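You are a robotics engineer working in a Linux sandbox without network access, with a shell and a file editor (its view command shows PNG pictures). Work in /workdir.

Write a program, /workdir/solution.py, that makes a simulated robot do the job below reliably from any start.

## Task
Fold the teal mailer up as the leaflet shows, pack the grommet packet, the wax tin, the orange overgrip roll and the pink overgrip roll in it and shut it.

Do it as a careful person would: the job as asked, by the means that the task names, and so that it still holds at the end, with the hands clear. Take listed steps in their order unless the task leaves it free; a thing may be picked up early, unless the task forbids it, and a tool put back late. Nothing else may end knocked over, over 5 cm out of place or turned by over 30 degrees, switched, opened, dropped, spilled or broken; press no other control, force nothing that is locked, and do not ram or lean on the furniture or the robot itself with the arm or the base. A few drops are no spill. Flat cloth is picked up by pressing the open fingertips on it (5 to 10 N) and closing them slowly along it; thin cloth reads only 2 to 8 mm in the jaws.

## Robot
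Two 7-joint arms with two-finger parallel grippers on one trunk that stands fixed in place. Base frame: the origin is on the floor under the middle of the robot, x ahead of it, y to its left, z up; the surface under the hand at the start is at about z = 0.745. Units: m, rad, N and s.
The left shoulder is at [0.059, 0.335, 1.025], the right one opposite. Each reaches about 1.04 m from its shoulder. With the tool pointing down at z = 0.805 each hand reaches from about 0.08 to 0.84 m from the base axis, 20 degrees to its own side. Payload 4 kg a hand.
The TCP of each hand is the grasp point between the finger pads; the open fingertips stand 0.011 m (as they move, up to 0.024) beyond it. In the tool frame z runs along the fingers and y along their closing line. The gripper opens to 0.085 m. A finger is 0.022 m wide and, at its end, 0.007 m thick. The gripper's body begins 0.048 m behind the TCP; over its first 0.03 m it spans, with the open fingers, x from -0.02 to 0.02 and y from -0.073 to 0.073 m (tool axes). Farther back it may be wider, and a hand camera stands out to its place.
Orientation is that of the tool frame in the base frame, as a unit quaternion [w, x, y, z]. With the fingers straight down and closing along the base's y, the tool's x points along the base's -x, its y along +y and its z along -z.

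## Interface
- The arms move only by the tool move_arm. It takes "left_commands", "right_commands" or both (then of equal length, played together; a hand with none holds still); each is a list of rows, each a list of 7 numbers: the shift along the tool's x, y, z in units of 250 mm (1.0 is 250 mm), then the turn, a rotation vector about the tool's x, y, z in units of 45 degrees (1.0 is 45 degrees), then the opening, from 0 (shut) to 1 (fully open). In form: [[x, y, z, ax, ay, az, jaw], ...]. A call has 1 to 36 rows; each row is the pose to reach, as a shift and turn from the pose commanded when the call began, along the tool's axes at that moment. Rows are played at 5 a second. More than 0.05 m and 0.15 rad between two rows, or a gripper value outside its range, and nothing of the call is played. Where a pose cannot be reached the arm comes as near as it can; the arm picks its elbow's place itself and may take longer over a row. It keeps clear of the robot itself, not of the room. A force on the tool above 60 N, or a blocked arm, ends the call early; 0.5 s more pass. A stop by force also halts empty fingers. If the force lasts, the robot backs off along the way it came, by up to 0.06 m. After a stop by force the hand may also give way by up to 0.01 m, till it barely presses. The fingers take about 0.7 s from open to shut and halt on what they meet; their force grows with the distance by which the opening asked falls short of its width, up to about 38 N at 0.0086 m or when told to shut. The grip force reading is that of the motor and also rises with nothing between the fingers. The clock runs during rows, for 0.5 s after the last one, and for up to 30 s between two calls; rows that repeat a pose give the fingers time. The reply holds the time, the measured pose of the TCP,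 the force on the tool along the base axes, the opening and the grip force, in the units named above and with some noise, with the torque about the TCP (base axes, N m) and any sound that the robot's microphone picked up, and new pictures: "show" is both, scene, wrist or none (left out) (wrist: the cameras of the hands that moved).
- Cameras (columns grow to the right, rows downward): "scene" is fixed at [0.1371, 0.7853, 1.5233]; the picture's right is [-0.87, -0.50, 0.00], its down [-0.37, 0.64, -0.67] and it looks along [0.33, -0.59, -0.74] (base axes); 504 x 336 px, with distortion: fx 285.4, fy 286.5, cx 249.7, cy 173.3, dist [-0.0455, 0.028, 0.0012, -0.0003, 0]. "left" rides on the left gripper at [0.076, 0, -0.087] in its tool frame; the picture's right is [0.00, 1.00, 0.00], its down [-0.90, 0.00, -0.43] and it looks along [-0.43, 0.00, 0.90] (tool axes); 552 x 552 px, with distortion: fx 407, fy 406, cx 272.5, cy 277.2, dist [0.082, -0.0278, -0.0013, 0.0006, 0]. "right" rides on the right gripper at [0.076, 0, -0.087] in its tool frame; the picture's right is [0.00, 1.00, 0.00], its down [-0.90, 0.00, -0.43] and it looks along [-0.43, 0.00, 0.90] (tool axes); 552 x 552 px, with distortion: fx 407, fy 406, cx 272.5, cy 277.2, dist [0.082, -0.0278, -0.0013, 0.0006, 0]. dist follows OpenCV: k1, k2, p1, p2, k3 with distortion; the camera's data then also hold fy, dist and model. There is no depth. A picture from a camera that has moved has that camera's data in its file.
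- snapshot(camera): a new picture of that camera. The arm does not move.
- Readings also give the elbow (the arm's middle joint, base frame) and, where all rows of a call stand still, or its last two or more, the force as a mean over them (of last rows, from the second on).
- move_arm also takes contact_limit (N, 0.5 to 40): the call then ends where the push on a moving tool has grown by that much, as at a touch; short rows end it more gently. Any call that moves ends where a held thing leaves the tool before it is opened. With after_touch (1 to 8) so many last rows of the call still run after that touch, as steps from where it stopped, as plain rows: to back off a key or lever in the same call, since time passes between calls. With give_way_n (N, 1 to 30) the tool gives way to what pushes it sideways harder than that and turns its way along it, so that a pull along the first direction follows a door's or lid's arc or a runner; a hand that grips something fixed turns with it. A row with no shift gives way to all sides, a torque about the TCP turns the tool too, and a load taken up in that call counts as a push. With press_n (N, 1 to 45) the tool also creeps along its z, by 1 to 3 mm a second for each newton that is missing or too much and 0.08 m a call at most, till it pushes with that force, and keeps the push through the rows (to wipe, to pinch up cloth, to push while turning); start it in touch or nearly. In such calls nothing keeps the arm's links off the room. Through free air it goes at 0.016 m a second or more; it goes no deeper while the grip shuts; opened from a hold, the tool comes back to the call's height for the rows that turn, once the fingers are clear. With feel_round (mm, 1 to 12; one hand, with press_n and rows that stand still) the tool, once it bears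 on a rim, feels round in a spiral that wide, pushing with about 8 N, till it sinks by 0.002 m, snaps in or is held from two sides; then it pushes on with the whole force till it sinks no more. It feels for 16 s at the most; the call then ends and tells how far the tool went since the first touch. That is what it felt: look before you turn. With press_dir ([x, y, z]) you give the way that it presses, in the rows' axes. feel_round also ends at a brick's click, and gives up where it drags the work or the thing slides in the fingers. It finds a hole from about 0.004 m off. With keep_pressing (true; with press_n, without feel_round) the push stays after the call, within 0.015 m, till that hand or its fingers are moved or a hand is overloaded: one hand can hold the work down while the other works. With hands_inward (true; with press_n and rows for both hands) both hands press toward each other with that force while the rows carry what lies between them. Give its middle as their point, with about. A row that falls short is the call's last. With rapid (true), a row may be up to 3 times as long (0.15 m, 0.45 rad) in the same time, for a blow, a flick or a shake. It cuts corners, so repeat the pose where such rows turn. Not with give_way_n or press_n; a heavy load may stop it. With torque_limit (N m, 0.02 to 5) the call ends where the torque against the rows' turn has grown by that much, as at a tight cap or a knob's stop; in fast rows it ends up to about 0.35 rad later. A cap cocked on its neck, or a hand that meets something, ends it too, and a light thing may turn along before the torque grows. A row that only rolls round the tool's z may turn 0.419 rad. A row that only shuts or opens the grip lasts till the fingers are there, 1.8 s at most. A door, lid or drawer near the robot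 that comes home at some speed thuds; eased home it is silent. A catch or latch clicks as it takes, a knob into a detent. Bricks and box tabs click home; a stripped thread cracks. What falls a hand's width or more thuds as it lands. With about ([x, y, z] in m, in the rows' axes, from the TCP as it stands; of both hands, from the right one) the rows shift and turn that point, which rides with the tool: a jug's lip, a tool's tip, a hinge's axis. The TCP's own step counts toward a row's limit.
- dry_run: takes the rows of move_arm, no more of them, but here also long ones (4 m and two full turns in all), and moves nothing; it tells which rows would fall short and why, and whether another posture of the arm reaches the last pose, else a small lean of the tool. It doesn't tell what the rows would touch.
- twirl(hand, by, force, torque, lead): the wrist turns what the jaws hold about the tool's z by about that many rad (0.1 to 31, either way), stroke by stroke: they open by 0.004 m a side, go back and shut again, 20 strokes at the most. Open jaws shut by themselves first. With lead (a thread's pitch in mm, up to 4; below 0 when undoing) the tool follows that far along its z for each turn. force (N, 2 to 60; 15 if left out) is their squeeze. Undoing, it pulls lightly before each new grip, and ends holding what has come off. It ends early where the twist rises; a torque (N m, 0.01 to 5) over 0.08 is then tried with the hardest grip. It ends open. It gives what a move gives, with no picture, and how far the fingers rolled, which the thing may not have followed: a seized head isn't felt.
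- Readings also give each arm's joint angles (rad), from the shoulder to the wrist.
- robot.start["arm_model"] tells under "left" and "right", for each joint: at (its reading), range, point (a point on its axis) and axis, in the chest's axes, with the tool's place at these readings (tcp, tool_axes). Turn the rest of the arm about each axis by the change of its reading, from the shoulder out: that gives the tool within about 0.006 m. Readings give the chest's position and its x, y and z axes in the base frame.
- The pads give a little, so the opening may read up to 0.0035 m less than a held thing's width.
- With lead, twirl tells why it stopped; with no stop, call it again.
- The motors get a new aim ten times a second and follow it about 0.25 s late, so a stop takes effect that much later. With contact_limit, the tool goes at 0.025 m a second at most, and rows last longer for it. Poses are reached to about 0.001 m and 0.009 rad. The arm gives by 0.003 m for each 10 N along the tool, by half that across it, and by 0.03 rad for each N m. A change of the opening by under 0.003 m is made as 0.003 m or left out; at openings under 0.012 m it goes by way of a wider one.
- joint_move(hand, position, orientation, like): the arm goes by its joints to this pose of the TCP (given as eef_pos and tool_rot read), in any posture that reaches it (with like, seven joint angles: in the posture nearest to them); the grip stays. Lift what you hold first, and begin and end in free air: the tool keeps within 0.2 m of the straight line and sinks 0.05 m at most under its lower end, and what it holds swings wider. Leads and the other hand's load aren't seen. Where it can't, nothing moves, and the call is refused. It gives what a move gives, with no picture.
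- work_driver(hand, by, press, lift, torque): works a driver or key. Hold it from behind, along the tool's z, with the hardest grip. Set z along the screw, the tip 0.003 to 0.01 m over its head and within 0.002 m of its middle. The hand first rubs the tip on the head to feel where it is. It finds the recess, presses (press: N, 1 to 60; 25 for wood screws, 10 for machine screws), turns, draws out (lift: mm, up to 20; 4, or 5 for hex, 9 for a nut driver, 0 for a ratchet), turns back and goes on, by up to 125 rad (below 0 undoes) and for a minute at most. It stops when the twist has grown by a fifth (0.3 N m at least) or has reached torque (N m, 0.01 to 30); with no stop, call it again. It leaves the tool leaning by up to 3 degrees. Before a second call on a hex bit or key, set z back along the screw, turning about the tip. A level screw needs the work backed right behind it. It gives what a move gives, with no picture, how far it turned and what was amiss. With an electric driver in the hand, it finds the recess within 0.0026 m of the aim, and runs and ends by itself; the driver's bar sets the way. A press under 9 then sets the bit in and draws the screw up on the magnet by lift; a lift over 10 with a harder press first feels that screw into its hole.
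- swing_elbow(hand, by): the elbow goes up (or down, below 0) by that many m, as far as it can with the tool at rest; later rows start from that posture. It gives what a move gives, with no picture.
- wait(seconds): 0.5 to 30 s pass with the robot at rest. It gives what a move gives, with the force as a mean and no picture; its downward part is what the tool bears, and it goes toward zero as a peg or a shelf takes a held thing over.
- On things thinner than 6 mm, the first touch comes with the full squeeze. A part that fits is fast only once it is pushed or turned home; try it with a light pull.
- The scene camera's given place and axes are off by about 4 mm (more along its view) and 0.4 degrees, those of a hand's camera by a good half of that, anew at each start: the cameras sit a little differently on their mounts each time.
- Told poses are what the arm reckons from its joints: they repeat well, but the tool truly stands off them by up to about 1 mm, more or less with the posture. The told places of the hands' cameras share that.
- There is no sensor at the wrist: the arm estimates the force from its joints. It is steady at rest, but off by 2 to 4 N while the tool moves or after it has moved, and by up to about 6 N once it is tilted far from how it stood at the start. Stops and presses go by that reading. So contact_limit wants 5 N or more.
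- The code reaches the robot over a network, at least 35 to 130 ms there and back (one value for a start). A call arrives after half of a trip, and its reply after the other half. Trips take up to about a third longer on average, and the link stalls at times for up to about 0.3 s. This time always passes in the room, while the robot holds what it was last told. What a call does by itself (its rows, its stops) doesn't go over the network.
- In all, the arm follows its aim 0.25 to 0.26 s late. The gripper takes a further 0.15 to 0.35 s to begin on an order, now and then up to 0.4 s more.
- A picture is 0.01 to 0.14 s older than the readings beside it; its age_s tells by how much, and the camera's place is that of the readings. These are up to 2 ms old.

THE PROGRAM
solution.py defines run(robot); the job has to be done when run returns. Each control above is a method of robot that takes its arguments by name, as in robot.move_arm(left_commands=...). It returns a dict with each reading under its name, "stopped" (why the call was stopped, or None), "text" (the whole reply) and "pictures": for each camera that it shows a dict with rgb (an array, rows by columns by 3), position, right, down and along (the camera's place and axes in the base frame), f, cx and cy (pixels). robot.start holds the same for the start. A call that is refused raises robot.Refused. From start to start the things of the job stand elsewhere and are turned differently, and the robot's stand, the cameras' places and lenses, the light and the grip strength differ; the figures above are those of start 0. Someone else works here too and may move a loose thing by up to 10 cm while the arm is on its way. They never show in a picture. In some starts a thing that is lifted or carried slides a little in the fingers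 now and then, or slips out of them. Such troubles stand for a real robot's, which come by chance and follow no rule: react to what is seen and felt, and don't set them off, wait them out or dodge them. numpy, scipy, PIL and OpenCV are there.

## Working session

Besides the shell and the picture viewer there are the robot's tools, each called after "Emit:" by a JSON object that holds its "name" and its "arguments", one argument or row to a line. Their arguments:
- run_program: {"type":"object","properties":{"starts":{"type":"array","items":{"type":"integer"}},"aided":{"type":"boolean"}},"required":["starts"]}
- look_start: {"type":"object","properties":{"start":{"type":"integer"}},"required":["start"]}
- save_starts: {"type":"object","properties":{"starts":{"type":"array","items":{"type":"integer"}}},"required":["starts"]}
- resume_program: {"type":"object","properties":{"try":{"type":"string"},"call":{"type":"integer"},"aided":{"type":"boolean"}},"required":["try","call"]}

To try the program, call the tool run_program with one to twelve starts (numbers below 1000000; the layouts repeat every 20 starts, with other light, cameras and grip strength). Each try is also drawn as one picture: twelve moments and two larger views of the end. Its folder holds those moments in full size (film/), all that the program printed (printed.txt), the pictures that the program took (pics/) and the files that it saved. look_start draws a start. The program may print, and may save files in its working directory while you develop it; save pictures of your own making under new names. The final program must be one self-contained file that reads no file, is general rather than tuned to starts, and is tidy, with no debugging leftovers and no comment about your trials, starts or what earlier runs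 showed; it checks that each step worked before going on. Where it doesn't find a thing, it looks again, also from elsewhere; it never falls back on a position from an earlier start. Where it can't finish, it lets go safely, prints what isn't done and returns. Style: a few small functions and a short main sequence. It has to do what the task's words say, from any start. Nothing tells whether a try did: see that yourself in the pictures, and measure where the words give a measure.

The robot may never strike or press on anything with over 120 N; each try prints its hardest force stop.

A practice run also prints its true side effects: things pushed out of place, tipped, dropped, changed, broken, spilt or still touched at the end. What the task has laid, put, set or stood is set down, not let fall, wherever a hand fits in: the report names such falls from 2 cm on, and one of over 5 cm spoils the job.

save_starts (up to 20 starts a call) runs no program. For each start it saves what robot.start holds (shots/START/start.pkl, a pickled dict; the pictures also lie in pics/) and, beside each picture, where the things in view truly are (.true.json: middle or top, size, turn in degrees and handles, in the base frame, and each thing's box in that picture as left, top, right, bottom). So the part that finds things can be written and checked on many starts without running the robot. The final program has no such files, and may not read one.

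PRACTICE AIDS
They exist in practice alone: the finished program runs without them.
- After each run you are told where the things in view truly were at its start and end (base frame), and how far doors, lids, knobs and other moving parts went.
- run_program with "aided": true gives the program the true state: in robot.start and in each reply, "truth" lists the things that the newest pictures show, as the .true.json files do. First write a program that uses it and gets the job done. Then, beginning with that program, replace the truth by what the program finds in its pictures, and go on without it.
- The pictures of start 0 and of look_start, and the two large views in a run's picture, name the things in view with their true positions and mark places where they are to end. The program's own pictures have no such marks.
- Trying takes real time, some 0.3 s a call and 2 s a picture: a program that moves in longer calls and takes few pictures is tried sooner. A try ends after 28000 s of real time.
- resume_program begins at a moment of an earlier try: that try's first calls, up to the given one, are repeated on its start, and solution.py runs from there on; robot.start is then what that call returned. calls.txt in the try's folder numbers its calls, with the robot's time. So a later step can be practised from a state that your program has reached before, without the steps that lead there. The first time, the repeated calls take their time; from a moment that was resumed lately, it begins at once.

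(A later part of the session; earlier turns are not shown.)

Emit:
{"name": "run_program", "arguments": {
  "starts": [6,10],
  "aided": true
}}

```text
start 6: the program ran to its end; ended at 687 s after 393 calls; force stops 2, the hardest at 60 N; side effects: none; picture: runs/045_start6/film.png
truly, at the start (base frame, m): teal mailer middle [0.414, 0.23, 0.746], turned -68.0 degrees; grommet packet middle [0.429, -0.111, 0.765], turned -58.0 degrees; teal mailer inside top [0.418, 0.231, 0.748], turned -68.0 degrees; wax tin middle [0.469, -0.185, 0.764], turned -62.0 degrees; orange overgrip roll middle [0.341, -0.158, 0.767], turned -62.0 degrees; pink overgrip roll middle [0.381, -0.232, 0.767], turned -42.0 degrees; teal mailer back wall middle [0.505, 0.266, 0.746], turned to -0.0 degrees (shut 90.0, open 0.0); teal mailer right back ear middle [0.552, 0.145, 0.746], turned to 0.0 degrees (shut 90.0, open 0.0); teal mailer right outer wall middle [0.464, 0.104, 0.746], turned to 0.0 degrees (shut 90.0, open 0.0); teal mailer lid middle [0.594, 0.302, 0.746], turned to 0.0 degrees (shut 90.0, open 0.0); teal mailer right lid wing middle [0.639, 0.195, 0.746], turned to 0.0 degrees (shut 90.0, open 0.0); teal mailer right wall top middle [0.477, 0.072, 0.746], turned to 0.0 degrees (shut 90.0, open 0.0); teal mailer right inner wall middle [0.489, 0.04, 0.746], turned to 0.0 degrees (shut 90.0, open 0.0); teal mailer front wall middle [0.323, 0.194, 0.746], turned to 0.0 degrees (shut 90.0, open 0.0); teal mailer left back ear middle [0.456, 0.386, 0.746], turned to 0.0 degrees (shut 90.0, open 0.0); teal mailer right front ear middle [0.372, 0.073, 0.746], turned to -0.0 degrees (shut 90.0, open 0.0)
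truly, at the end (base frame, m): teal mailer middle [0.441, 0.311, 0.746], turned -71.0 degrees; grommet packet middle [0.429, -0.111, 0.765], turned -58.0 degrees; teal mailer inside top [0.445, 0.312, 0.748], turned -71.0 degrees; teal mailer left inner wall middle [0.391, 0.454, 0.831], turned to 34.3 degrees (shut 90.0, open 0.0); teal mailer left wall top middle [0.393, 0.449, 0.797], turned to 1.0 degrees (shut 90.0, open 0.0); teal mailer left lid wing middle [0.537, 0.467, 0.852], turned to 5.0 degrees (shut 90.0, open 0.0); teal mailer right front ear middle [0.424, 0.184, 0.786], turned to 62.9 degrees (shut 90.0, open 0.0); teal mailer left front ear middle [0.35, 0.398, 0.786], turned to 66.3 degrees (shut 90.0, open 0.0); teal mailer left back ear middle [0.463, 0.437, 0.787], turned to 66.3 degrees (shut 90.0, open 0.0); teal mailer tuck flap middle [0.628, 0.376, 0.924], turned to 0.1 degrees (shut 90.0, open 0.0); teal mailer left outer wall middle [0.4, 0.428, 0.771], turned to 49.6 degrees (shut 90.0, open 0.0); teal mailer right lid wing middle [0.615, 0.249, 0.85], turned to -1.0 degrees (shut 90.0, open 0.0); teal mailer lid middle [0.576, 0.358, 0.849], turned to -0.1 degrees (shut 90.0, open 0.0); teal mailer right back ear middle [0.538, 0.224, 0.787], turned to 62.3 degrees (shut 90.0, open 0.0); teal mailer front wall middle [0.364, 0.284, 0.774], turned to 60.7 degrees (shut 90.0, open 0.0); teal mailer right outer wall middle [0.486, 0.183, 0.747], turned to 0.1 degrees (shut 90.0, open 0.0)
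truly, parts that move: teal mailer back wall turns from 90 (shut) to 0 (open) degrees: -0 at the start, -0.1 to 94 on the way, 53.6 at the end; teal mailer right back ear turns from 90 (shut) to 0 (open) degrees: 0 at the start, -1.2 to 68.1 on the way, 62.3 at the end; teal mailer right outer wall turns from 90 (shut) to 0 (open) degrees: 0 at the start, 0 to 0.7 on the way, 0.1 at the end; teal mailer lid turns from 90 (shut) to 0 (open) degrees: 0 at the start, -0.9 to 3.3 on the way, -0.1 at the end; teal mailer right lid wing turns from 90 (shut) to 0 (open) degrees: 0 at the start, -1.1 to 0.3 on the way, -1 at the end; teal mailer right wall top turns from 90 (shut) to 0 (open) degrees: 0 at the start, 0 to 0 on the way, 0 at the end; teal mailer right inner wall turns from 90 (shut) to 0 (open) degrees: 0 at the start, 0 to 0 on the way, -0 at the end; teal mailer front wall turns from 90 (shut) to 0 (open) degrees: 0 at the start, 0 to 85.2 on the way, 60.7 at the end
Setback in 'fold_ears': stopped in row 12 (right hand): the force on the tool passed its limit at 60 N (the readings are from after the stop); the commanded pose is now the measured one.
Setback in 'fold_ears': stopped in row 16 (right hand): the force on the tool passed its limit at 60 N (the readings are from after the stop); the commanded pose is now the measured one.
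Not done: folding, packing, shutting (the step 'drag' does not work).

start 10: the program ran to its end; ended at 676 s after 385 calls; force stops 1, the hardest at 60 N; side effects: none; picture: runs/045_start10/film.png
truly, at the start (base frame, m): teal mailer middle [0.416, 0.162, 0.746], turned -86.0 degrees; grommet packet middle [0.487, -0.274, 0.765], turned -113.0 degrees; teal mailer inside top [0.42, 0.162, 0.748], turned -86.0 degrees; wax tin middle [0.449, -0.349, 0.764], turned -117.0 degrees; orange overgrip roll middle [0.397, -0.229, 0.767], turned -117.0 degrees; pink overgrip roll middle [0.36, -0.304, 0.767], turned -97.0 degrees; teal mailer right back ear middle [0.52, 0.038, 0.746], turned to 0.0 degrees (shut 90.0, open 0.0); teal mailer back wall middle [0.514, 0.168, 0.746], turned to -0.0 degrees (shut 90.0, open 0.0); teal mailer right lid wing middle [0.619, 0.058, 0.746], turned to 0.0 degrees (shut 90.0, open 0.0); order board middle [0.425, -0.29, 0.749], turned -117.0 degrees; teal mailer lid middle [0.61, 0.174, 0.746], turned to 0.0 degrees (shut 90.0, open 0.0); teal mailer right outer wall middle [0.424, 0.027, 0.746], turned to 0.0 degrees (shut 90.0, open 0.0); teal mailer right wall top middle [0.426, -0.008, 0.746], turned to 0.0 degrees (shut 90.0, open 0.0); red scrap tray middle [0.541, -0.525, 0.759], turned -90.0 degrees; teal mailer right inner wall middle [0.428, -0.042, 0.746], turned to 0.0 degrees (shut 90.0, open 0.0); teal mailer tuck flap middle [0.702, 0.179, 0.746], turned to -0.0 degrees (shut 90.0, open 0.0)
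truly, at the end (base frame, m): teal mailer middle [0.47, 0.318, 0.791], turned -81.0 degrees; grommet packet middle [0.487, -0.274, 0.765], turned -113.0 degrees; teal mailer inside top [0.474, 0.318, 0.79], turned -81.0 degrees; wax tin middle [0.449, -0.349, 0.764], turned -117.0 degrees; orange overgrip roll middle [0.397, -0.229, 0.767], turned -117.0 degrees; pink overgrip roll middle [0.36, -0.304, 0.767], turned -97.0 degrees; teal mailer right front ear middle [0.469, 0.203, 0.864], turned to 63.5 degrees (shut 90.0, open 0.0); teal mailer left front ear middle [0.437, 0.416, 0.863], turned to 85.4 degrees (shut 90.0, open 0.0); teal mailer left inner wall middle [0.511, 0.459, 0.861], turned to 23.9 degrees (shut 90.0, open 0.0); teal mailer front wall middle [0.424, 0.31, 0.867], turned to 53.1 degrees (shut 90.0, open 0.0); teal mailer left wall top middle [0.489, 0.454, 0.836], turned to 0.3 degrees (shut 90.0, open 0.0); teal mailer left outer wall middle [0.471, 0.436, 0.812], turned to 65.4 degrees (shut 90.0, open 0.0); teal mailer right outer wall middle [0.493, 0.185, 0.792], turned to 0.3 degrees (shut 90.0, open 0.0); teal mailer right wall top middle [0.498, 0.15, 0.792], turned to -0.1 degrees (shut 90.0, open 0.0); teal mailer right inner wall middle [0.504, 0.116, 0.792], turned to -0.2 degrees (shut 90.0, open 0.0); teal mailer left back ear middle [0.531, 0.433, 0.778], turned to 82.4 degrees (shut 90.0, open 0.0)
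truly, parts that move: teal mailer right back ear turns from 90 (shut) to 0 (open) degrees: 0 at the start, -1.3 to 67.1 on the way, 64.4 at the end; teal mailer back wall turns from 90 (shut) to 0 (open) degrees: -0 at the start, -0.1 to 94.7 on the way, 44.8 at the end; teal mailer right lid wing turns from 90 (shut) to 0 (open) degrees: 0 at the start, 0 to 0.4 on the way, 0.3 at the end; teal mailer lid turns from 90 (shut) to 0 (open) degrees: 0 at the start, -1.2 to 6.8 on the way, -0.3 at the end; teal mailer right outer wall turns from 90 (shut) to 0 (open) degrees: 0 at the start, 0 to 0.8 on the way, 0.3 at the end; teal mailer right wall top turns from 90 (shut) to 0 (open) degrees: 0 at the start, -0.3 to 0 on the way, -0.1 at the end; teal mailer right inner wall turns from 90 (shut) to 0 (open) degrees: 0 at the start, -0.2 to 0 on the way, -0.2 at the end; teal mailer tuck flap turns from 90 (shut) to 0 (open) degrees: -0 at the start, -0 to 0.3 on the way, 0.3 at the end
Setback in 'fold_ears': stopped in row 13 (right hand): the force on the tool passed its limit at 60 N (the readings are from after the stop); the commanded pose is now the measured one.
Setback in 'stand_side': the mailer has been moved.
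Setback in 'stand_side': the mailer has been moved.
Setback in 'lift_wing': a pose was out of reach.
Not done: folding, packing, shutting (the mailer is not to be seen as it should be).
```

```bash
cd /workdir; W=230 N=22 ./lg 045 | cut -c1-230;  W=230 N=1000 ./lg 045_start10 'joints' | head -12
```

```text
--- 045_start10
==survey #17 t=33 cpu=1.4 TRUE x=416 y=162 yaw=-86 | ERR x-0.3 y+1.4 yaw-0.4
==look #41 t=74 cpu=0.4 TRUE x=416 y=162 yaw=-86 | ERR x+0.4 y+1.8 yaw-0.5 lW+35.7
==look #62 t=116 cpu=0.4 TRUE x=421 y=149 yaw=-77 L=1 lbe=-1 lW=5 rfe=1 | ERR x-0.2 y+1.8 yaw-0.1 B+61.3
==look #75 t=136 cpu=0.3 TRUE x=449 y=312 yaw=-80 B=61 lbe=-1 lW=5 rbe=-1 rfe=1 | ERR x+0.5 y+2.5 yaw+0.1
==look #98 t=176 cpu=0.4 TRUE x=451 y=313 yaw=-80 B=61 F=68 lbe=-1 lfe=-1 lW=5 rbe=-1 rfe=-1 | ERR x-0.3 y+1.6 yaw+0.2
==look #118 t=218 cpu=0.5 TRUE x=451 y=313 yaw=-80 B=60 F=65 lbe=-1 lfe=-1 lW=5 rbe=66 rfe=65 | ERR x-0.1 y+2.0 yaw+0.1 B-3.3 rfe+3.8
==look #139 t=260 cpu=0.5 TRUE x=452 y=314 yaw=-80 B=57 F=64 lbe=65 lfe=66 lW=5 rbe=66 rfe=65 | ERR x-0.0 y+1.9 yaw+0.2 lfe+2.8 rfe+3.8
==look #164 t=307 cpu=0.5 TRUE x=453 y=315 yaw=-80 B=56 F=64 lbe=65 lfe=66 lW=5 lO=34 lT=1 lI=25 rbe=66 rfe=65 | ERR x-0.2 y+1.6 yaw+0.4 lfe+2.8 lT+3.4 lI-5.9 rfe+3.8
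==look #198 t=367 cpu=2.3 TRUE x=498 y=169 yaw=-73 B=56 F=62 lbe=64 lfe=66 lW=5 lO=27 lI=23 rbe=65 rfe=65 | ERR x+0.2 y+1.2 yaw+0.2 lfe-22.8 lT+4.6 lI-6.3 rfe+4.3
==look #211 t=387 cpu=0.4 TRUE x=451 y=313 yaw=-79 B=57 F=62 lbe=64 lfe=66 lW=5 lO=27 lI=23 rbe=65 rfe=65 | ERR x-0.6 y+1.2 yaw-0.1 lfe-22.7 lT+4.7 lI-6.2 rfe+4.3
#220 fold_ears:678 L[-145 67 43] d[-14 17.6 -0.2] g0 F[1 0 3] stopped in row 13 (right hand): the force on the tool passed its limit at 60 N (the readings are from after the stop); the commanded pose is now the measured one
==look #231 t=417 cpu=0.4 TRUE x=445 y=313 yaw=-73 B=57 F=62 lbe=64 lfe=66 lW=5 lO=36 lT=1 lI=24 rbe=65 rfe=65 | ERR x+0.9 y+2.2 yaw-0.1 lfe+3.4 lO-6.6 lT+4.0 lI-7.0 rfe+4.5
==look #246 t=437 cpu=0.5 TRUE x=445 y=313 yaw=-73 B=56 F=62 lbe=64 lfe=66 lW=5 lO=36 lT=1 lI=24 rbe=65 rfe=65 | ERR x+1.1 y+2.1 yaw-0.2 lfe+3.4 lO-5.7 lT+4.2 lI-6.8 rfe+4.4
==look #261 t=457 cpu=0.6 TRUE x=445 y=313 yaw=-73 B=56 F=62 lbe=64 lfe=66 lW=5 lO=36 lT=1 lI=24 rbe=65 rfe=65 | ERR x+0.8 y+2.3 yaw-0.3 lfe+3.4 lO-4.8 lT+4.5 lI-6.6 rfe+4.4
==look #295 t=515 cpu=2.6 TRUE x=504 y=174 yaw=-71 B=56 F=63 lbe=64 lfe=66 lW=5 lO=28 lI=23 rbe=65 rfe=64 | ERR x-0.4 y+1.6 yaw-0.1 lfe-23.6 lT+4.8 lI-6.3 rfe+5.0
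==look #308 t=536 cpu=0.5 TRUE x=450 y=311 yaw=-80 B=57 F=63 lbe=64 lfe=66 lW=5 lO=28 lI=23 rbe=65 rfe=64 | ERR x+0.3 y+2.1 yaw+0.5 lfe-23.6 lT+5.0 lI-6.1 rfe+5.0
==look #329 t=578 cpu=2.2 TRUE x=431 y=304 yaw=-54 B=57 F=52 lbe=80 lfe=80 lW=3 lO=60 lI=24 rbe=65 rfe=64 | ERR x+0.2 y+1.1 yaw+0.3 B-15.2 lbe-39.5 lfe-39.6 lW+2.6 lO-31.0 lT+4.6 lI-7.4 rfe+5.3
==look #342 t=601 cpu=1.4 TRUE x=451 y=314 yaw=-80 B=42 F=52 lbe=80 lfe=80 lW=5 lO=59 lI=24 rbe=64 rfe=64 | ERR x-1.0 y+0.8 yaw+0.2 lbe-39.5 lfe-39.4 lO-30.4 lT+4.6 lI-7.4 rfe+5.3
==look #363 t=644 cpu=1.5 TRUE x=453 y=315 yaw=-81 B=43 F=52 lbe=82 lfe=85 lW=5 lO=65 lI=24 rbe=64 rfe=64 | ERR x-0.2 y+0.8 yaw+0.4 lfe-3.4 lO-36.4 lT+4.9 lI-6.9 rfe+5.3
#364 lift_flap:567 L[-162 210 35] d[0 -0.4 -0.1] g0 F[-1 2 2] R[30 197 54] d[4.9 -3.1 10] g0 F[0 -1 0] q[0.7, 1.496, -0.531, 0.019, 0.162, 1.196, 0.737] right hand out of reach, approached as far as the arm can: row 17 (row 17: jo
==look #385 t=676 cpu=3.0 TRUE x=470 y=318 yaw=-81 tilt=42 B=43 F=53 lbe=82 lfe=85 lW=5 lO=65 lI=24 rbe=64 rfe=64 | ERR x+57.4 y+11.8 yaw-7.0 lfe-3.5 lW+94.7 lO-36.4 lT+4.9 lI-6.9 rfe+5.3
--- 045_start6
==survey #17 t=18 cpu=1.4 TRUE x=414 y=230 yaw=-68 | ERR x+1.4 y+0.3 yaw-0.3
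==look #40 t=57 cpu=0.4 TRUE x=415 y=230 yaw=-68 | ERR x+1.1 y+0.5 yaw-0.4 lW+36.8
==look #61 t=101 cpu=0.3 TRUE x=419 y=221 yaw=-62 L=1 lbe=-1 lW=6 rbe=-1 | ERR x+1.5 y+0.1 yaw+0.1 B+62.0
==look #74 t=122 cpu=0.3 TRUE x=449 y=316 yaw=-80 B=62 lbe=-1 lW=6 rbe=-1 | ERR x+2.2 y-0.2 yaw+0.1
==look #97 t=164 cpu=0.4 TRUE x=451 y=316 yaw=-80 B=62 lbe=-1 lW=6 rbe=-1 | ERR x+1.7 y+0.4 yaw+0.2 F+7.2
==look #120 t=205 cpu=0.5 TRUE x=451 y=316 yaw=-80 B=61 F=69 lbe=-1 lfe=-1 lW=6 rbe=-1 rfe=-1 | ERR x+2.4 y+0.1 yaw+0.2
==look #140 t=245 cpu=0.4 TRUE x=452 y=316 yaw=-80 B=61 F=66 lbe=-1 lfe=-1 lW=6 rbe=65 rfe=65 | ERR x+1.5 y+0.6 yaw+0.2 B-3.3 rfe+3.7
==look #161 t=288 cpu=0.5 TRUE x=453 y=318 yaw=-80 B=57 F=66 lbe=66 lfe=66 lW=6 rbe=65 rfe=65 | ERR x+1.5 y-0.6 yaw+0.3 lfe+2.9 rfe+3.8
==look #185 t=336 cpu=0.5 TRUE x=454 y=318 yaw=-80 B=58 F=66 lbe=66 lfe=66 lW=6 lO=35 lT=1 lI=26 rbe=65 rfe=65 | ERR x+1.1 y+0.4 yaw+0.5 lfe+2.9 lT+4.1 lI-5.9 rfe+3.7
==look #219 t=395 cpu=2.0 TRUE x=501 y=172 yaw=-72 B=58 F=62 lbe=66 lfe=66 lW=6 lO=26 lI=25 rbe=65 rfe=64 | ERR x+1.8 y-0.0 yaw-0.0 lfe-13.8 rfe+4.3
==look #232 t=415 cpu=0.4 TRUE x=449 y=315 yaw=-80 B=57 F=62 lbe=66 lfe=66 lW=6 lO=26 lI=25 rbe=65 rfe=64 | ERR x+1.5 y-0.6 yaw+0.2 lfe-13.8 rfe+4.3
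#241 fold_ears:678 L[-147 68 41] d[-15.5 19.3 -2.9] g0 F[-2 -1 0] stopped in row 12 (right hand): the force on the tool passed its limit at 60 N (the readings are from after the stop); the commanded pose is now the measured one
==look #252 t=446 cpu=0.5 TRUE x=443 y=314 yaw=-75 B=58 F=62 lbe=66 lfe=66 lW=6 lO=26 lT=1 lI=25 rbe=64 rfe=64 | ERR x+2.9 y+1.2 yaw-0.6 lfe+4.3 rfe+4.4
==look #279 t=496 cpu=0.6 TRUE x=444 y=315 yaw=-75 B=57 F=62 lbe=66 lfe=66 lW=6 lO=42 lT=1 lI=26 rbe=64 rfe=64 | ERR x+2.5 y+0.6 yaw-0.1 lfe+3.6 lT+6.2 lI-4.6 rfe+4.4
==look #313 t=557 cpu=2.7 TRUE x=503 y=174 yaw=-68 B=57 F=61 lbe=66 lfe=66 lW=-4 lO=35 lI=25 rbe=65 rfe=64 rW=-1 | ERR x+1.4 y-0.4 yaw-0.2 lfe+24.2 lW+9.6 lT+7.4 lI-5.8 rfe+4.9
==look #326 t=577 cpu=0.4 TRUE x=449 y=314 yaw=-79 B=57 F=61 lbe=66 lfe=66 lW=5 lO=36 lI=25 rbe=65 rfe=64 rW=-1 | ERR x+2.2 y+0.3 yaw-0.0 lfe+24.2 lT+7.5 lI-5.8 rfe+4.9
==look #360 t=635 cpu=1.9 TRUE x=483 y=218 yaw=-71 B=57 F=62 L=-1 lbe=66 lfe=66 lW=-4 lO=47 lT=1 lI=35 rbe=62 rfe=63 rW=-1 | ERR x+1.9 y-0.5 yaw-0.3 lfe-31.3 lW+9.3 lT+7.3 lI-5.5 rbe+2.7 rfe+5.6
==look #373 t=655 cpu=0.4 TRUE x=449 y=314 yaw=-79 B=57 F=62 L=-1 lbe=66 lfe=66 lW=5 lO=47 lT=1 lI=35 rbe=62 rfe=63 rW=-1 | ERR x+2.4 y-0.1 yaw-0.3 lfe-31.1 lT+7.3 lI-5.4 rfe+5.5
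#382 fold_ears:678 L[-132 54 47] d[-1.1 4.2 2.7] g0 F[-3 0 -1] stopped in row 16 (right hand): the force on the tool passed its limit at 60 N (the readings are from after the stop); the commanded pose is now the measured one
==look #393 t=686 cpu=0.4 TRUE x=441 y=311 yaw=-71 B=56 F=62 lbe=66 lfe=66 lW=5 lO=50 lT=1 lI=34 rbe=62 rfe=63 rW=-1 | ERR x+2.0 y-0.2 yaw+0.2 lT+8.1 lI-4.4 rfe+5.5
--- 045_start10
 joints [-1.85, 0.496, -2.033, 2.007, 0.066, 1.059, 2.361] [-0.0081, 0.5139, 1.397] [-0.304, 0.304, -1.281, 1.791, 0.195, 0.792, 2.159] [0.1711, -0.3749, 1.428]
 joints [-1.815, 0.527, -2.035, 2.009, 0.105, 1.061, 2.318] [-0.0039, 0.527, 1.3907] [-0.3, 0.316, -1.297, 1.785, 0.225, 0.801, 2.133] [0.1759, -0.377, 1.4269]
 joints [-1.595, 0.733, -2.103, 2.005, 0.386, 1.126, 1.957] [0.038, 0.6071, 1.3408] [-0.353, 0.431, -1.473, 1.791, 0.443, 0.836, 1.934] [0.216, -0.3989, 1.4101]
 joints [-1.749, 0.838, -1.944, 1.824, 0.442, 1.306, 2.211] [-0.009, 0.631, 1.311] [0.248, 0.686, -1.157, 1.33, 0.625, 1.021, 1.922] [0.3161, -0.2741, 1.3541]
 joints [-1.749, 0.848, -1.958, 1.833, 0.456, 1.306, 2.189] [-0.0089, 0.634, 1.307] [0.253, 0.675, -1.136, 1.33, 0.602, 1.011, 1.943] [0.3131, -0.274, 1.3569]
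 joints [-1.74, 0.853, -1.957, 1.827, 0.459, 1.311, 2.182] [-0.007, 0.6359, 1.3059] [0.255, 0.67, -1.124, 1.333, 0.59, 1.0, 1.948] [0.311, -0.274, 1.3581]
 joints [-1.707, 0.901, -1.997, 1.826, 0.513, 1.34, 2.115] [0.0009, 0.6511, 1.2899] [0.269, 0.66, -1.096, 1.325, 0.567, 1.004, 1.963] [0.3069, -0.271, 1.3611]
 joints [-1.702, 0.913, -2.005, 1.826, 0.525, 1.347, 2.101] [0.0019, 0.655, 1.2871] [0.269, 0.663, -1.094, 1.323, 0.569, 1.002, 1.965] [0.3079, -0.2708, 1.3601]
 joints [-1.391, 0.744, -2.056, 1.969, 0.609, 1.089, 1.524] [0.0962, 0.609, 1.3381] [-0.211, 0.691, -1.3, 1.428, 0.45, 1.063, 2.405] [0.3161, -0.3951, 1.353]
 joints [-1.634, 1.016, -2.098, 1.831, 0.628, 1.426, 1.967] [0.0232, 0.6831, 1.251] [0.272, 0.646, -1.072, 1.332, 0.538, 0.988, 1.981] [0.302, -0.2711, 1.364]
 joints [-1.641, 1.016, -2.105, 1.841, 0.627, 1.417, 1.948] [0.0199, 0.683, 1.2509] [0.269, 0.651, -1.07, 1.323, 0.529, 0.995, 2.007] [0.3041, -0.2721, 1.3629]
```

```bash
cd /workdir && W=200 N=1000 ./lg 045_start10 '^#(14[0-9]|15[0-9]|16[0-9]|17[0-9]|18[0-9]) ' | grep -v -e 'look:' ; echo; grep -v -e ' near ' -e ' table ' runs/034_start11/log.txt | sed -e 's/\([0-9]\)\. /\1 /g; s/\.\]/]/g; s/  */ /g; s/\[ /[/g; s/ \]/]/g' | cut -c1-170 | head -34
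```

```text
--- 045_start10
#140 lift_flap:567 L[-251 0 35] d[0.3 0.2 -0.3] g0 F[-2 0 1] R[33 -5 44] d[-0.5 -0.1 0.4] g0 F[0 0 0]
#144 hold:510 R[33 -5 11] d[0 0.4 0.6] g0 F[1 -1 0]
#145 hold:514 R[33 -4 8] d[-1.1 0.6 8.7] g0 F[2 -3 11]
#146 hold:514 R[33 -4 8] d[-2.8 0.7 22] g0 F[8 -9 29]
#147 hold:514 R[33 -4 8] d[-4 0.9 31.7] g0 F[11 -13 41]
#148 lift_flap:570 L[-251 -1 5] d[0.4 -0.7 -0] g0 F[-1 1 1] Rhold F[11 -13 40]
#149 lift_flap:571 L[-251 0 0] d[-0 -0.5 3.1] g0 F[0 -1 7] Rhold F[11 -13 40]
#150 lift_flap:573 L[-250 0 0] d[-0.3 -0.5 0.7] g0 F[-1 0 1] Rhold F[11 -13 41]
#151 lift_flap:576 L[-245 0 0] d[-5.1 -0.5 0.5] g0 F[-9 1 0] Rhold F[11 -13 41]
#152 lift_flap:576 L[-245 0 0] d[-6.5 -0.4 0.5] g0 F[-11 2 -1] Rhold F[11 -13 41]
#153 lift_flap:584 L[-223 0 49] d[-5.2 -0.2 2.1] g0 F[-9 0 5] Rhold F[11 -12 40]
#154 lift_flap:585 L[-254 0 10] d[-0.3 -0.5 0.1] g0 F[0 1 2] Rhold F[10 -12 40]
#155 stand_side:714 L[-114 0 113] d[-0.6 -0.3 0.9] g0 F[-2 2 1] Rhold F[10 -11 40]
#156 stand_side:714 L[-86 0 108] d[-0.4 0.1 0.7] g0 F[-2 1 3] Rhold F[9 -11 40]
#157 stand_side:715 L[-241 0 90] d[-0.7 -0.3 0.3] g0 F[2 0 1] Rhold F[10 -11 40]
#158 release:525 R[33 -4 18] d[-0 0.5 -0] g0 F[0 -1 -1]
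#159 release:526 R[57 -5 102] d[0.3 -0.1 -0.4] g0 F[0 -1 0]
#165 raise_side:753 L[-224 0 65] d[-0.3 0 -0.1] g18 F[2 0 4] q[-1.531, 1.854, -1.812, 1.299, 0.81, 1.735, 3.063] R[118 6 99] d[0.1 0.9 -0.1] g81 F[0 0 0]
#169 raise_side:755 L[-184 0 43] d[-0.4 -0.1 -0.1] g18 F[1 -1 4] q[-1.536, 1.901, -1.773, 1.415, 0.843, 1.63, 3.018] R[118 5 79] d[0.1 0.4 -0.1] g81 F[0 0 0]
#170 raise_side:756 L[-110 0 65] d[-0.4 -0.2 0] g47 F[0 0 4] R[118 0 46] d[0.3 0.3 0.1] g20 F[0 -1 0]
#171 raise_side:757 R[119 0 32] d[0.4 0.2 -0.5] g20 F[0 0 1]
#172 roll_side:767 L[-97 0 23] d[-2.3 0 1.9] g48 F[1 -1 7] Rhold F[1 -1 1]
#173 roll_side:768 L[-86 0 59] d[-0.6 0.2 0.1] g62 F[-1 0 2] Rhold F[0 0 1]
#174 roll_side:771 L[-89 0 33] d[0.1 0.4 -0] g28 F[-1 1 1] Rhold F[0 -1 1]
#175 roll_side:774 L[-100 0 36] d[0 -0 -0.1] g0 F[1 0 0] Rhold F[-1 -1 1]
#176 roll_side:775 L[-97 1 88] d[0.1 0.7 0.2] g40 F[-1 0 0] Rhold F[-1 -1 1]
#177 roll_side:777 L[-97 0 74] d[0.2 0.2 0.2] g0 F[0 1 2] Rhold F[-1 -1 1]
#178 roll_side:778 L[-97 0 52] d[-0.2 0 -0.1] g0 F[-1 1 2] Rhold F[-1 -1 1]
#179 roll_side:779 L[-97 0 86] d[0.4 -0.3 -0] g0 F[0 1 0] Rhold F[-1 -1 1]
#180 roll_side:777 L[-97 -36 74] d[-0.1 -1 -0] g0 F[-1 1 3] Rhold F[-1 -1 1]
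#181 roll_side:778 L[-97 -35 52] d[-0.2 -0.1 -0] g0 F[-1 1 2] Rhold F[-1 -1 1]
#182 roll_side:779 L[-97 -36 86] d[-0.1 -0.9 -0] g0 F[-1 1 0] Rhold F[-1 -1 1]
#183 roll_side:777 L[-97 30 74] d[0.4 -0.1 0.1] g0 F[-1 2 3] Rhold F[-1 -1 1]
#184 roll_side:778 L[-97 30 51] d[0.3 -0.1 -0.6] g0 F[-1 1 2] Rhold F[-1 -1 1]
#185 roll_side:779 L[-97 30 86] d[-0.3 -0.4 0.4] g0 F[0 1 0] Rhold F[-1 -1 1]
#186 roll_side:782 L[-157 -20 150] d[-0.3 -0.4 0.2] g0 F[0 2 0] Rhold F[0 0 0]
#187 release:525 R[118 0 60] d[-0.1 0 0.3] g20 F[0 -1 -1]
#188 release:526 R[123 0 150] d[0.2 -0.3 0] g20 F[0 0 0]

 TRUE ([0.46, 0.203, 0.746], -92.0, 0) B=56.8 F=66.3 lbe=71.7 lfe=69.6 rbe=70.5 rfe=68.4
#1 reset left [0.6 0.5 -0.6] dt 1.6
#2 reset right [0 0 0] dt 0.9
#4 hold 9 R[34.8 -4.7 8.5] d[-1.2 0.3 9.3] a0.3 F[2 -4 12] 
#5 hold 22 R[34.8 -4.8 8.3] d[-2.8 0.2 22.5] a0.8 F[7 -9 31] 
#6 hold 29 R[34.8 -4.8 8.2] d[-3.5 0.2 28.9] a1.0 F[9 -12 41] 
#7 L[-251.4 -0.1 30.5] d[-0.4 -0.1 0.5] a0.3 F[-0 -1 -1] hold[9 -12 41] 
#8 L[-251.2 -0.2 4.9] d[-0.2 -0.2 -0.1] a0.2 F[-0 -1 0] hold[9 -11 40] 
#10 L[-250.9 0.3 -0.2] d[-0.9 0.3 0.3] a0.3 F[-1 -1 2] hold[9 -12 40] 
#11 preload L[-245.3 0.1 -0] d[-6.3 0.1 0.5] a0.8 F[-9 -2 2] hold[9 -12 40] 
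#12 L[-223 0.2 48.2] d[-3.9 0.2 1.4] a0.5 F[-8 -2 2] hold[9 -11 40] 
 TRUE ([0.461, 0.203, 0.746], -92.0, 0) B=56.8 F=66.3 lI=36.7 lT=15.0 lbe=71.7 lfe=69.5 rbe=70.5 rfe=68.4
#13 L[-256.4 0.9 8.4] d[-0.2 0.9 -0.1] a0.2 F[0 0 1] hold[8 -11 40] 
#14 L[-114 -0.1 112.5] d[-0.7 -0.1 0.5] a0.3 F[-2 0 -1] hold[8 -11 40] 
#15 L[-86.6 0.5 108] d[-0.8 0.5 0.8] a0.3 F[-3 1 -0] hold[8 -11 40] 
 TRUE ([0.461, 0.204, 0.746], -92.0, 0) B=56.6 F=64.8 lI=32.2 lO=86.3 lW=4.6 lbe=89.4 lfe=87.8 rbe=70.5 rfe=68.4
#16 L[-240.3 0.4 90.1] d[-0.3 0.4 0.1] a0.2 F[1 0 -0] hold[8 -10 40] 
 TRUE ([0.461, 0.204, 0.746], -92.0, 0) B=56.6 F=64.8 lI=16.6 lO=40.5 lT=3.9 lbe=71.7 lfe=69.6 rbe=70.5 rfe=68.4
#17 release R[35.4 -4.7 69] d[0.4 0.3 0.8] a0.2 F[-0 -2 -1] 
#18 L[-183.4 0.6 42.6] d[0 0.6 -0.7] a0.1 F[0 -4 -3] R[117.9 4.3 78.8] d[-0.2 0.2 0.2] a0.2 F[0 -0 -0] 
#19 L[-110.2 -0.1 65] d[-0.4 -0.1 0.4] a0.3 F[-3 -2 -3] R[118.7 1.7 50.2] d[0.5 1.7 4.1] a0.4 F[0 -1 7] 
 TRUE ([0.461, 0.201, 0.746], -92.0, 0) F=82.9 lI=17.2 lO=89.4 lT=5.3 lW=4.5 lbe=89.5 lfe=89.5 rbe=70.4 rfe=67.4
#20 R[119.6 4.3 41.8] d[1.5 4.3 13.7] a0.7 F[7 -1 22] 
 TRUE ([0.461, 0.201, 0.747], -92.0, 0) B=89.0 lI=17.2 lO=89.5 lT=5.3 lW=4.5 lbe=89.6 lfe=89.6 rbe=69.0 rfe=66.0
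#21 L[-102.3 0.1 61.1] d[-1.2 0.1 1.7] a0.6 F[-5 -4 0] hold[4 3 20] 
 TRUE ([0.461, 0.201, 0.746], -92.0, 0) B=88.5 F=92.0 lI=28.9 lO=90.4 lW=4.5 lbe=90.0 lfe=90.0 rbe=70.1 rfe=67.4
#22 L[-93.4 -0 47.7] d[1.6 -0 2.6] a0.8 F[-0 -2 3] hold[3 3 20] 
 TRUE ([0.461, 0.201, 0.746], -92.0, 0) B=88.6 F=92.0 L=-0.6 lI=34.1 lO=89.9 lT=59.0 lW=4.5 rbe=70.1 rfe=67.4
#23 L[-93.7 -0 37.1] d[1.4 -0 6.3] a0.9 F[-0 -3 11] hold[3 1 21] 
 TRUE ([0.461, 0.201, 0.746], -92.0, 0) B=88.4 F=91.2 L=-0.6 lI=29.7 lO=89.6 lT=94.3 lW=4.5 rbe=70.8 rfe=68.1
#24 L[-93.2 0.3 34.2] d[1.9 0.3 12.8] a1.5 F[1 -5 23] hold[2 1 21] 
 TRUE ([0.461, 0.201, 0.746], -92.0, 0) B=88.4 F=91.2 L=-0.6 lI=26.5 lO=89.7 lT=98.6 lW=4.5 rbe=70.8 rfe=68.1
#25 L[-90.4 0.4 31.4] d[4.8 0.4 19.9] a2.2 F[7 -2 39] hold[2 2 20] 
 TRUE ([0.461, 0.201, 0.746], -92.0, 0) B=88.4 F=91.2 L=-0.6 lI=26.5 lO=89.7 lT=99.0 lW=4.5 rbe=70.8 rfe=68.1
```

```bash
cd /workdir && W=200 N=1000 ./lg 045_start6 '^#(8[2-9]|90|10[5-9]|11[0-3]) ' | grep -v -e 'look:' ; W=200 N=1000 ./lg 045_start10 '^#(8[3-9]|9[01]) '; W=150 N=1000 ./lg 045_start10 '^#(2[5-9]|3[0-3]|4[6-9]|5[0-6]|6[7-9]) '; grep -v -e ' near ' runs/026_start11/log.txt | sed -e 's/\([0-9]\)\. /\1 /g; s/\.\]/]/g; s/  */ /g; s/\[ /[/g; s/ \]/]/g' | cut -c1-170 | sed -n 9,18p
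```

```text
--- 045_start6
#82 lift_flap:570 Lhold F[0 -5 43] R[30 -144 5] d[0.1 0.6 -0.2] g0 F[1 1 -3]
#83 lift_flap:571 Lhold F[0 -5 43] R[30 -145 0] d[0.5 0.4 3.5] g0 F[3 -1 2]
#84 lift_flap:573 Lhold F[0 -5 43] R[30 -143 0] d[-0.1 0.9 0.3] g0 F[3 0 -2]
#85 lift_flap:576 Lhold F[0 -4 42] R[29 -141 1] d[-0.6 -10.2 0.7] g0 F[7 -13 1]
#86 lift_flap:584 Lhold F[0 -4 42] R[30 -112 44] d[-0.3 0.3 0] g0 F[3 1 -3]
#87 lift_flap:585 Lhold F[0 -4 43] R[30 -147 9] d[-0.4 0.1 -0] g0 F[3 0 0]
#88 fold_front:650 Lhold F[0 -3 42] R[30 -84 55] d[0.4 -0.1 -0.2] g0 F[4 1 -3]
#89 fold_front:651 Lhold F[1 -2 42] R[30 -118 33] d[-0.3 0.6 0.2] g0 F[2 2 -1]
#90 fold_front:652 Lhold F[1 -2 42] R[90 -119 123] d[0.2 -0.5 0.5] g0 F[3 3 -2]
#105 lift_flap:570 Lhold F[1 -6 45] R[30 -145 5] d[0.1 0.4 0.5] g0 F[4 0 -4]
#106 lift_flap:571 Lhold F[1 -6 44] R[30 -145 0] d[0.1 0.4 3.3] g0 F[5 1 2]
#107 lift_flap:573 Lhold F[1 -5 44] R[30 -144 0] d[0.2 -0.1 0.4] g0 F[4 2 -2]
#108 lift_flap:576 Lhold F[1 -5 44] R[30 -141 0] d[-0.3 -10.1 0.5] g0 F[4 -13 1]
#109 lift_flap:584 Lhold F[1 -5 44] R[29 -115 44] d[-0.6 -3.2 -0.5] g0 F[1 -5 -4]
#110 lift_flap:585 Lhold F[1 -5 44] R[29 -147 9] d[-0.5 -0 0.4] g0 F[2 2 -2]
#111 fold_front:650 Lhold F[1 -5 44] R[31 -85 55] d[0.6 -1.7 -0.5] g0 F[0 -3 -2]
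#112 fold_front:651 Lhold F[2 -4 44] R[30 -119 32] d[-0.1 -0.3 -0.4] g0 F[1 2 -1]
#113 fold_front:652 Lhold F[2 -4 44] R[90 -119 123] d[0.5 -0.1 0.3] g0 F[2 2 -2]
--- 045_start10
#83 lift_flap:570 Lhold F[1 -5 45] R[29 -145 5] d[-0.6 -0.1 0.4] g0 F[1 -1 0]
#84 lift_flap:571 Lhold F[1 -5 44] R[30 -146 0] d[-0.1 -0.6 3] g0 F[2 -2 5]
#85 lift_flap:573 Lhold F[1 -5 45] R[31 -145 0] d[0.7 -0.6 0.2] g0 F[0 -1 1]
#86 lift_flap:576 Lhold F[1 -5 44] R[30 -141 0] d[0.3 -9.7 0.3] g0 F[4 -12 2]
#87 lift_flap:584 Lhold F[1 -4 44] R[30 -121 46] d[-0.1 -8.3 1.5] g0 F[4 -11 4]
#88 lift_flap:585 Lhold F[1 -4 44] R[30 -148 9] d[0.5 -0.8 0.6] g0 F[0 0 1]
#89 fold_front:650 Lhold F[1 -4 44] R[30 -87 54] d[0.4 -3.7 -1.3] g0 F[0 -5 -2]
#90 fold_front:651 Lhold F[1 -4 44] R[30 -118 32] d[-0.3 0.3 -0.4] g0 F[1 0 1]
#91 fold_front:652 Lhold F[1 -4 44] R[90 -118 123] d[0.1 0.3 0.3] g0 F[0 0 -1]
--- 045_start10
#25 hold:514 R[25 200 8] d[-4.5 1.5 32.9] g0 F[8 -14 42]
#26 lift_flap:570 L[-163 210 5] d[-0.5 0.4 -0] g0 F[0 0 1] Rhold F[8 -14 42]
#27 lift_flap:571 L[-162 210 0] d[0 0.2 3.2] g0 F[0 -1 7] Rhold F[8 -14 42]
#28 lift_flap:573 L[-161 210 0] d[0 -0.3 0.5] g0 F[-1 0 3] Rhold F[8 -14 42]
#29 lift_flap:576 L[-156 210 0] d[-4.1 0.1 0.3] g0 F[-6 0 2] Rhold F[8 -14 42]
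#30 lift_flap:576 L[-156 210 0] d[-5.4 0.1 0.3] g0 F[-8 0 2] Rhold F[8 -14 42]
#31 lift_flap:584 L[-142 210 36] d[-7 0.2 1.9] g0 F[-10 -1 4] Rhold F[8 -13 42]
#32 lift_flap:585 L[-167 211 6] d[-0.6 0.6 -0.3] g0 F[0 1 2] Rhold F[7 -13 42]
#33 lift_wing:594 L[-113 210 41] d[-0.3 0.1 0.6] g0 F[-4 2 1] Rhold F[7 -13 42]
#46 hold:510 R[-20 -10 11] d[-0 -0.1 -0.3] g0 F[-1 -1 1]
#47 hold:514 R[-20 -10 8] d[-1.4 0.7 8.3] g0 F[3 -4 13]
#48 hold:514 R[-20 -10 8] d[-3 1.4 21.6] g0 F[8 -7 32]
#49 hold:514 R[-20 -10 8] d[-3.8 1.8 27.8] g0 F[11 -10 43]
#50 pinch:540 L[-110 180 19] d[-0.2 0.2 1.9] g38 F[-1 0 7] Rhold F[10 -10 43]
#51 pinch:541 L[-108 179 18] d[1.4 -0.6 0.5] g3 F[3 0 4] Rhold F[11 -10 43]
#52 fold_back:618 L[-115 51 112] d[-0.4 1 -1.3] g3 F[6 3 0] Rhold F[9 -8 42]
#53 release:525 R[-20 -9 19] d[-0.2 0.7 0] g0 F[0 0 -1]
#54 release:526 R[4 -22 101] d[0.2 -1.1 -0.2] g0 F[2 -1 1]
#55 fold_back:620 R[202 -116 239] d[0.9 0.1 -0.3] g0 F[0 -1 0]
#56 fold_back:621 L[-112 95 113] d[-0.3 1.5 0.7] g3 F[0 -3 8]
#67 pinch:540 L[-115 118 102] d[0.5 -0.3 0.3] g36 F[1 -2 4]
#68 pinch:541 L[-115 118 102] d[-0.2 0.1 0.2] g3 F[2 -2 4]
#69 drag:638 L[-115 118 102] d[0.4 -0.2 0.2] g3 F[3 -2 5] R[122 -56 299] d[0.1 0 -0.5] g0 F[0 -1 0]
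#9 preload R[30.2 -139.6 0.9] d[0.2 -10.6 0.3] a1.0 F[0 -13 3] hold[-2 -8 42] 
#10 R[29.3 -120.7 43.9] d[-0.7 -8.9 1.1] a0.8 F[2 -10 3] hold[-0 -6 41] 
 TRUE ([0.459, 0.203, 0.746], -92.0, 0) B=62.1 F=44.8 L=0.7 lbe=-1.1 rbe=-1.1
#11 R[30.2 -144.9 12.4] d[0.2 -0.2 0.7] a0.1 F[-1 -1 0] hold[-0 -6 42] 
 TRUE ([0.459, 0.203, 0.746], -92.0, 0) B=62.1 F=17.7 L=0.7 lbe=-1.1 rbe=-1.1
#12 R[29.4 -83.2 55.9] d[-0.6 -1.8 0.3] a0.3 F[0 -5 2] hold[-1 -5 41] 
 TRUE ([0.459, 0.203, 0.746], -92.0, 0) B=61.7 F=83.7 L=0.7 lO=0.8 lbe=-1.1 rbe=-1.1
#13 R[29.4 -33.2 38] d[-0.6 -5.5 3.8] a0.5 F[1 -10 7] hold[-1 -5 41] 
 TRUE ([0.459, 0.203, 0.746], -92.0, 0) B=61.7 F=141.0 L=0.7 lbe=-1.1 lfe=-11.1 rbe=-1.1 rfe=-11.1
#14 R[30.6 -118.2 32.5] d[0.6 0.2 0.1] a0.2 F[-0 1 0] hold[-0 -5 41] 
```

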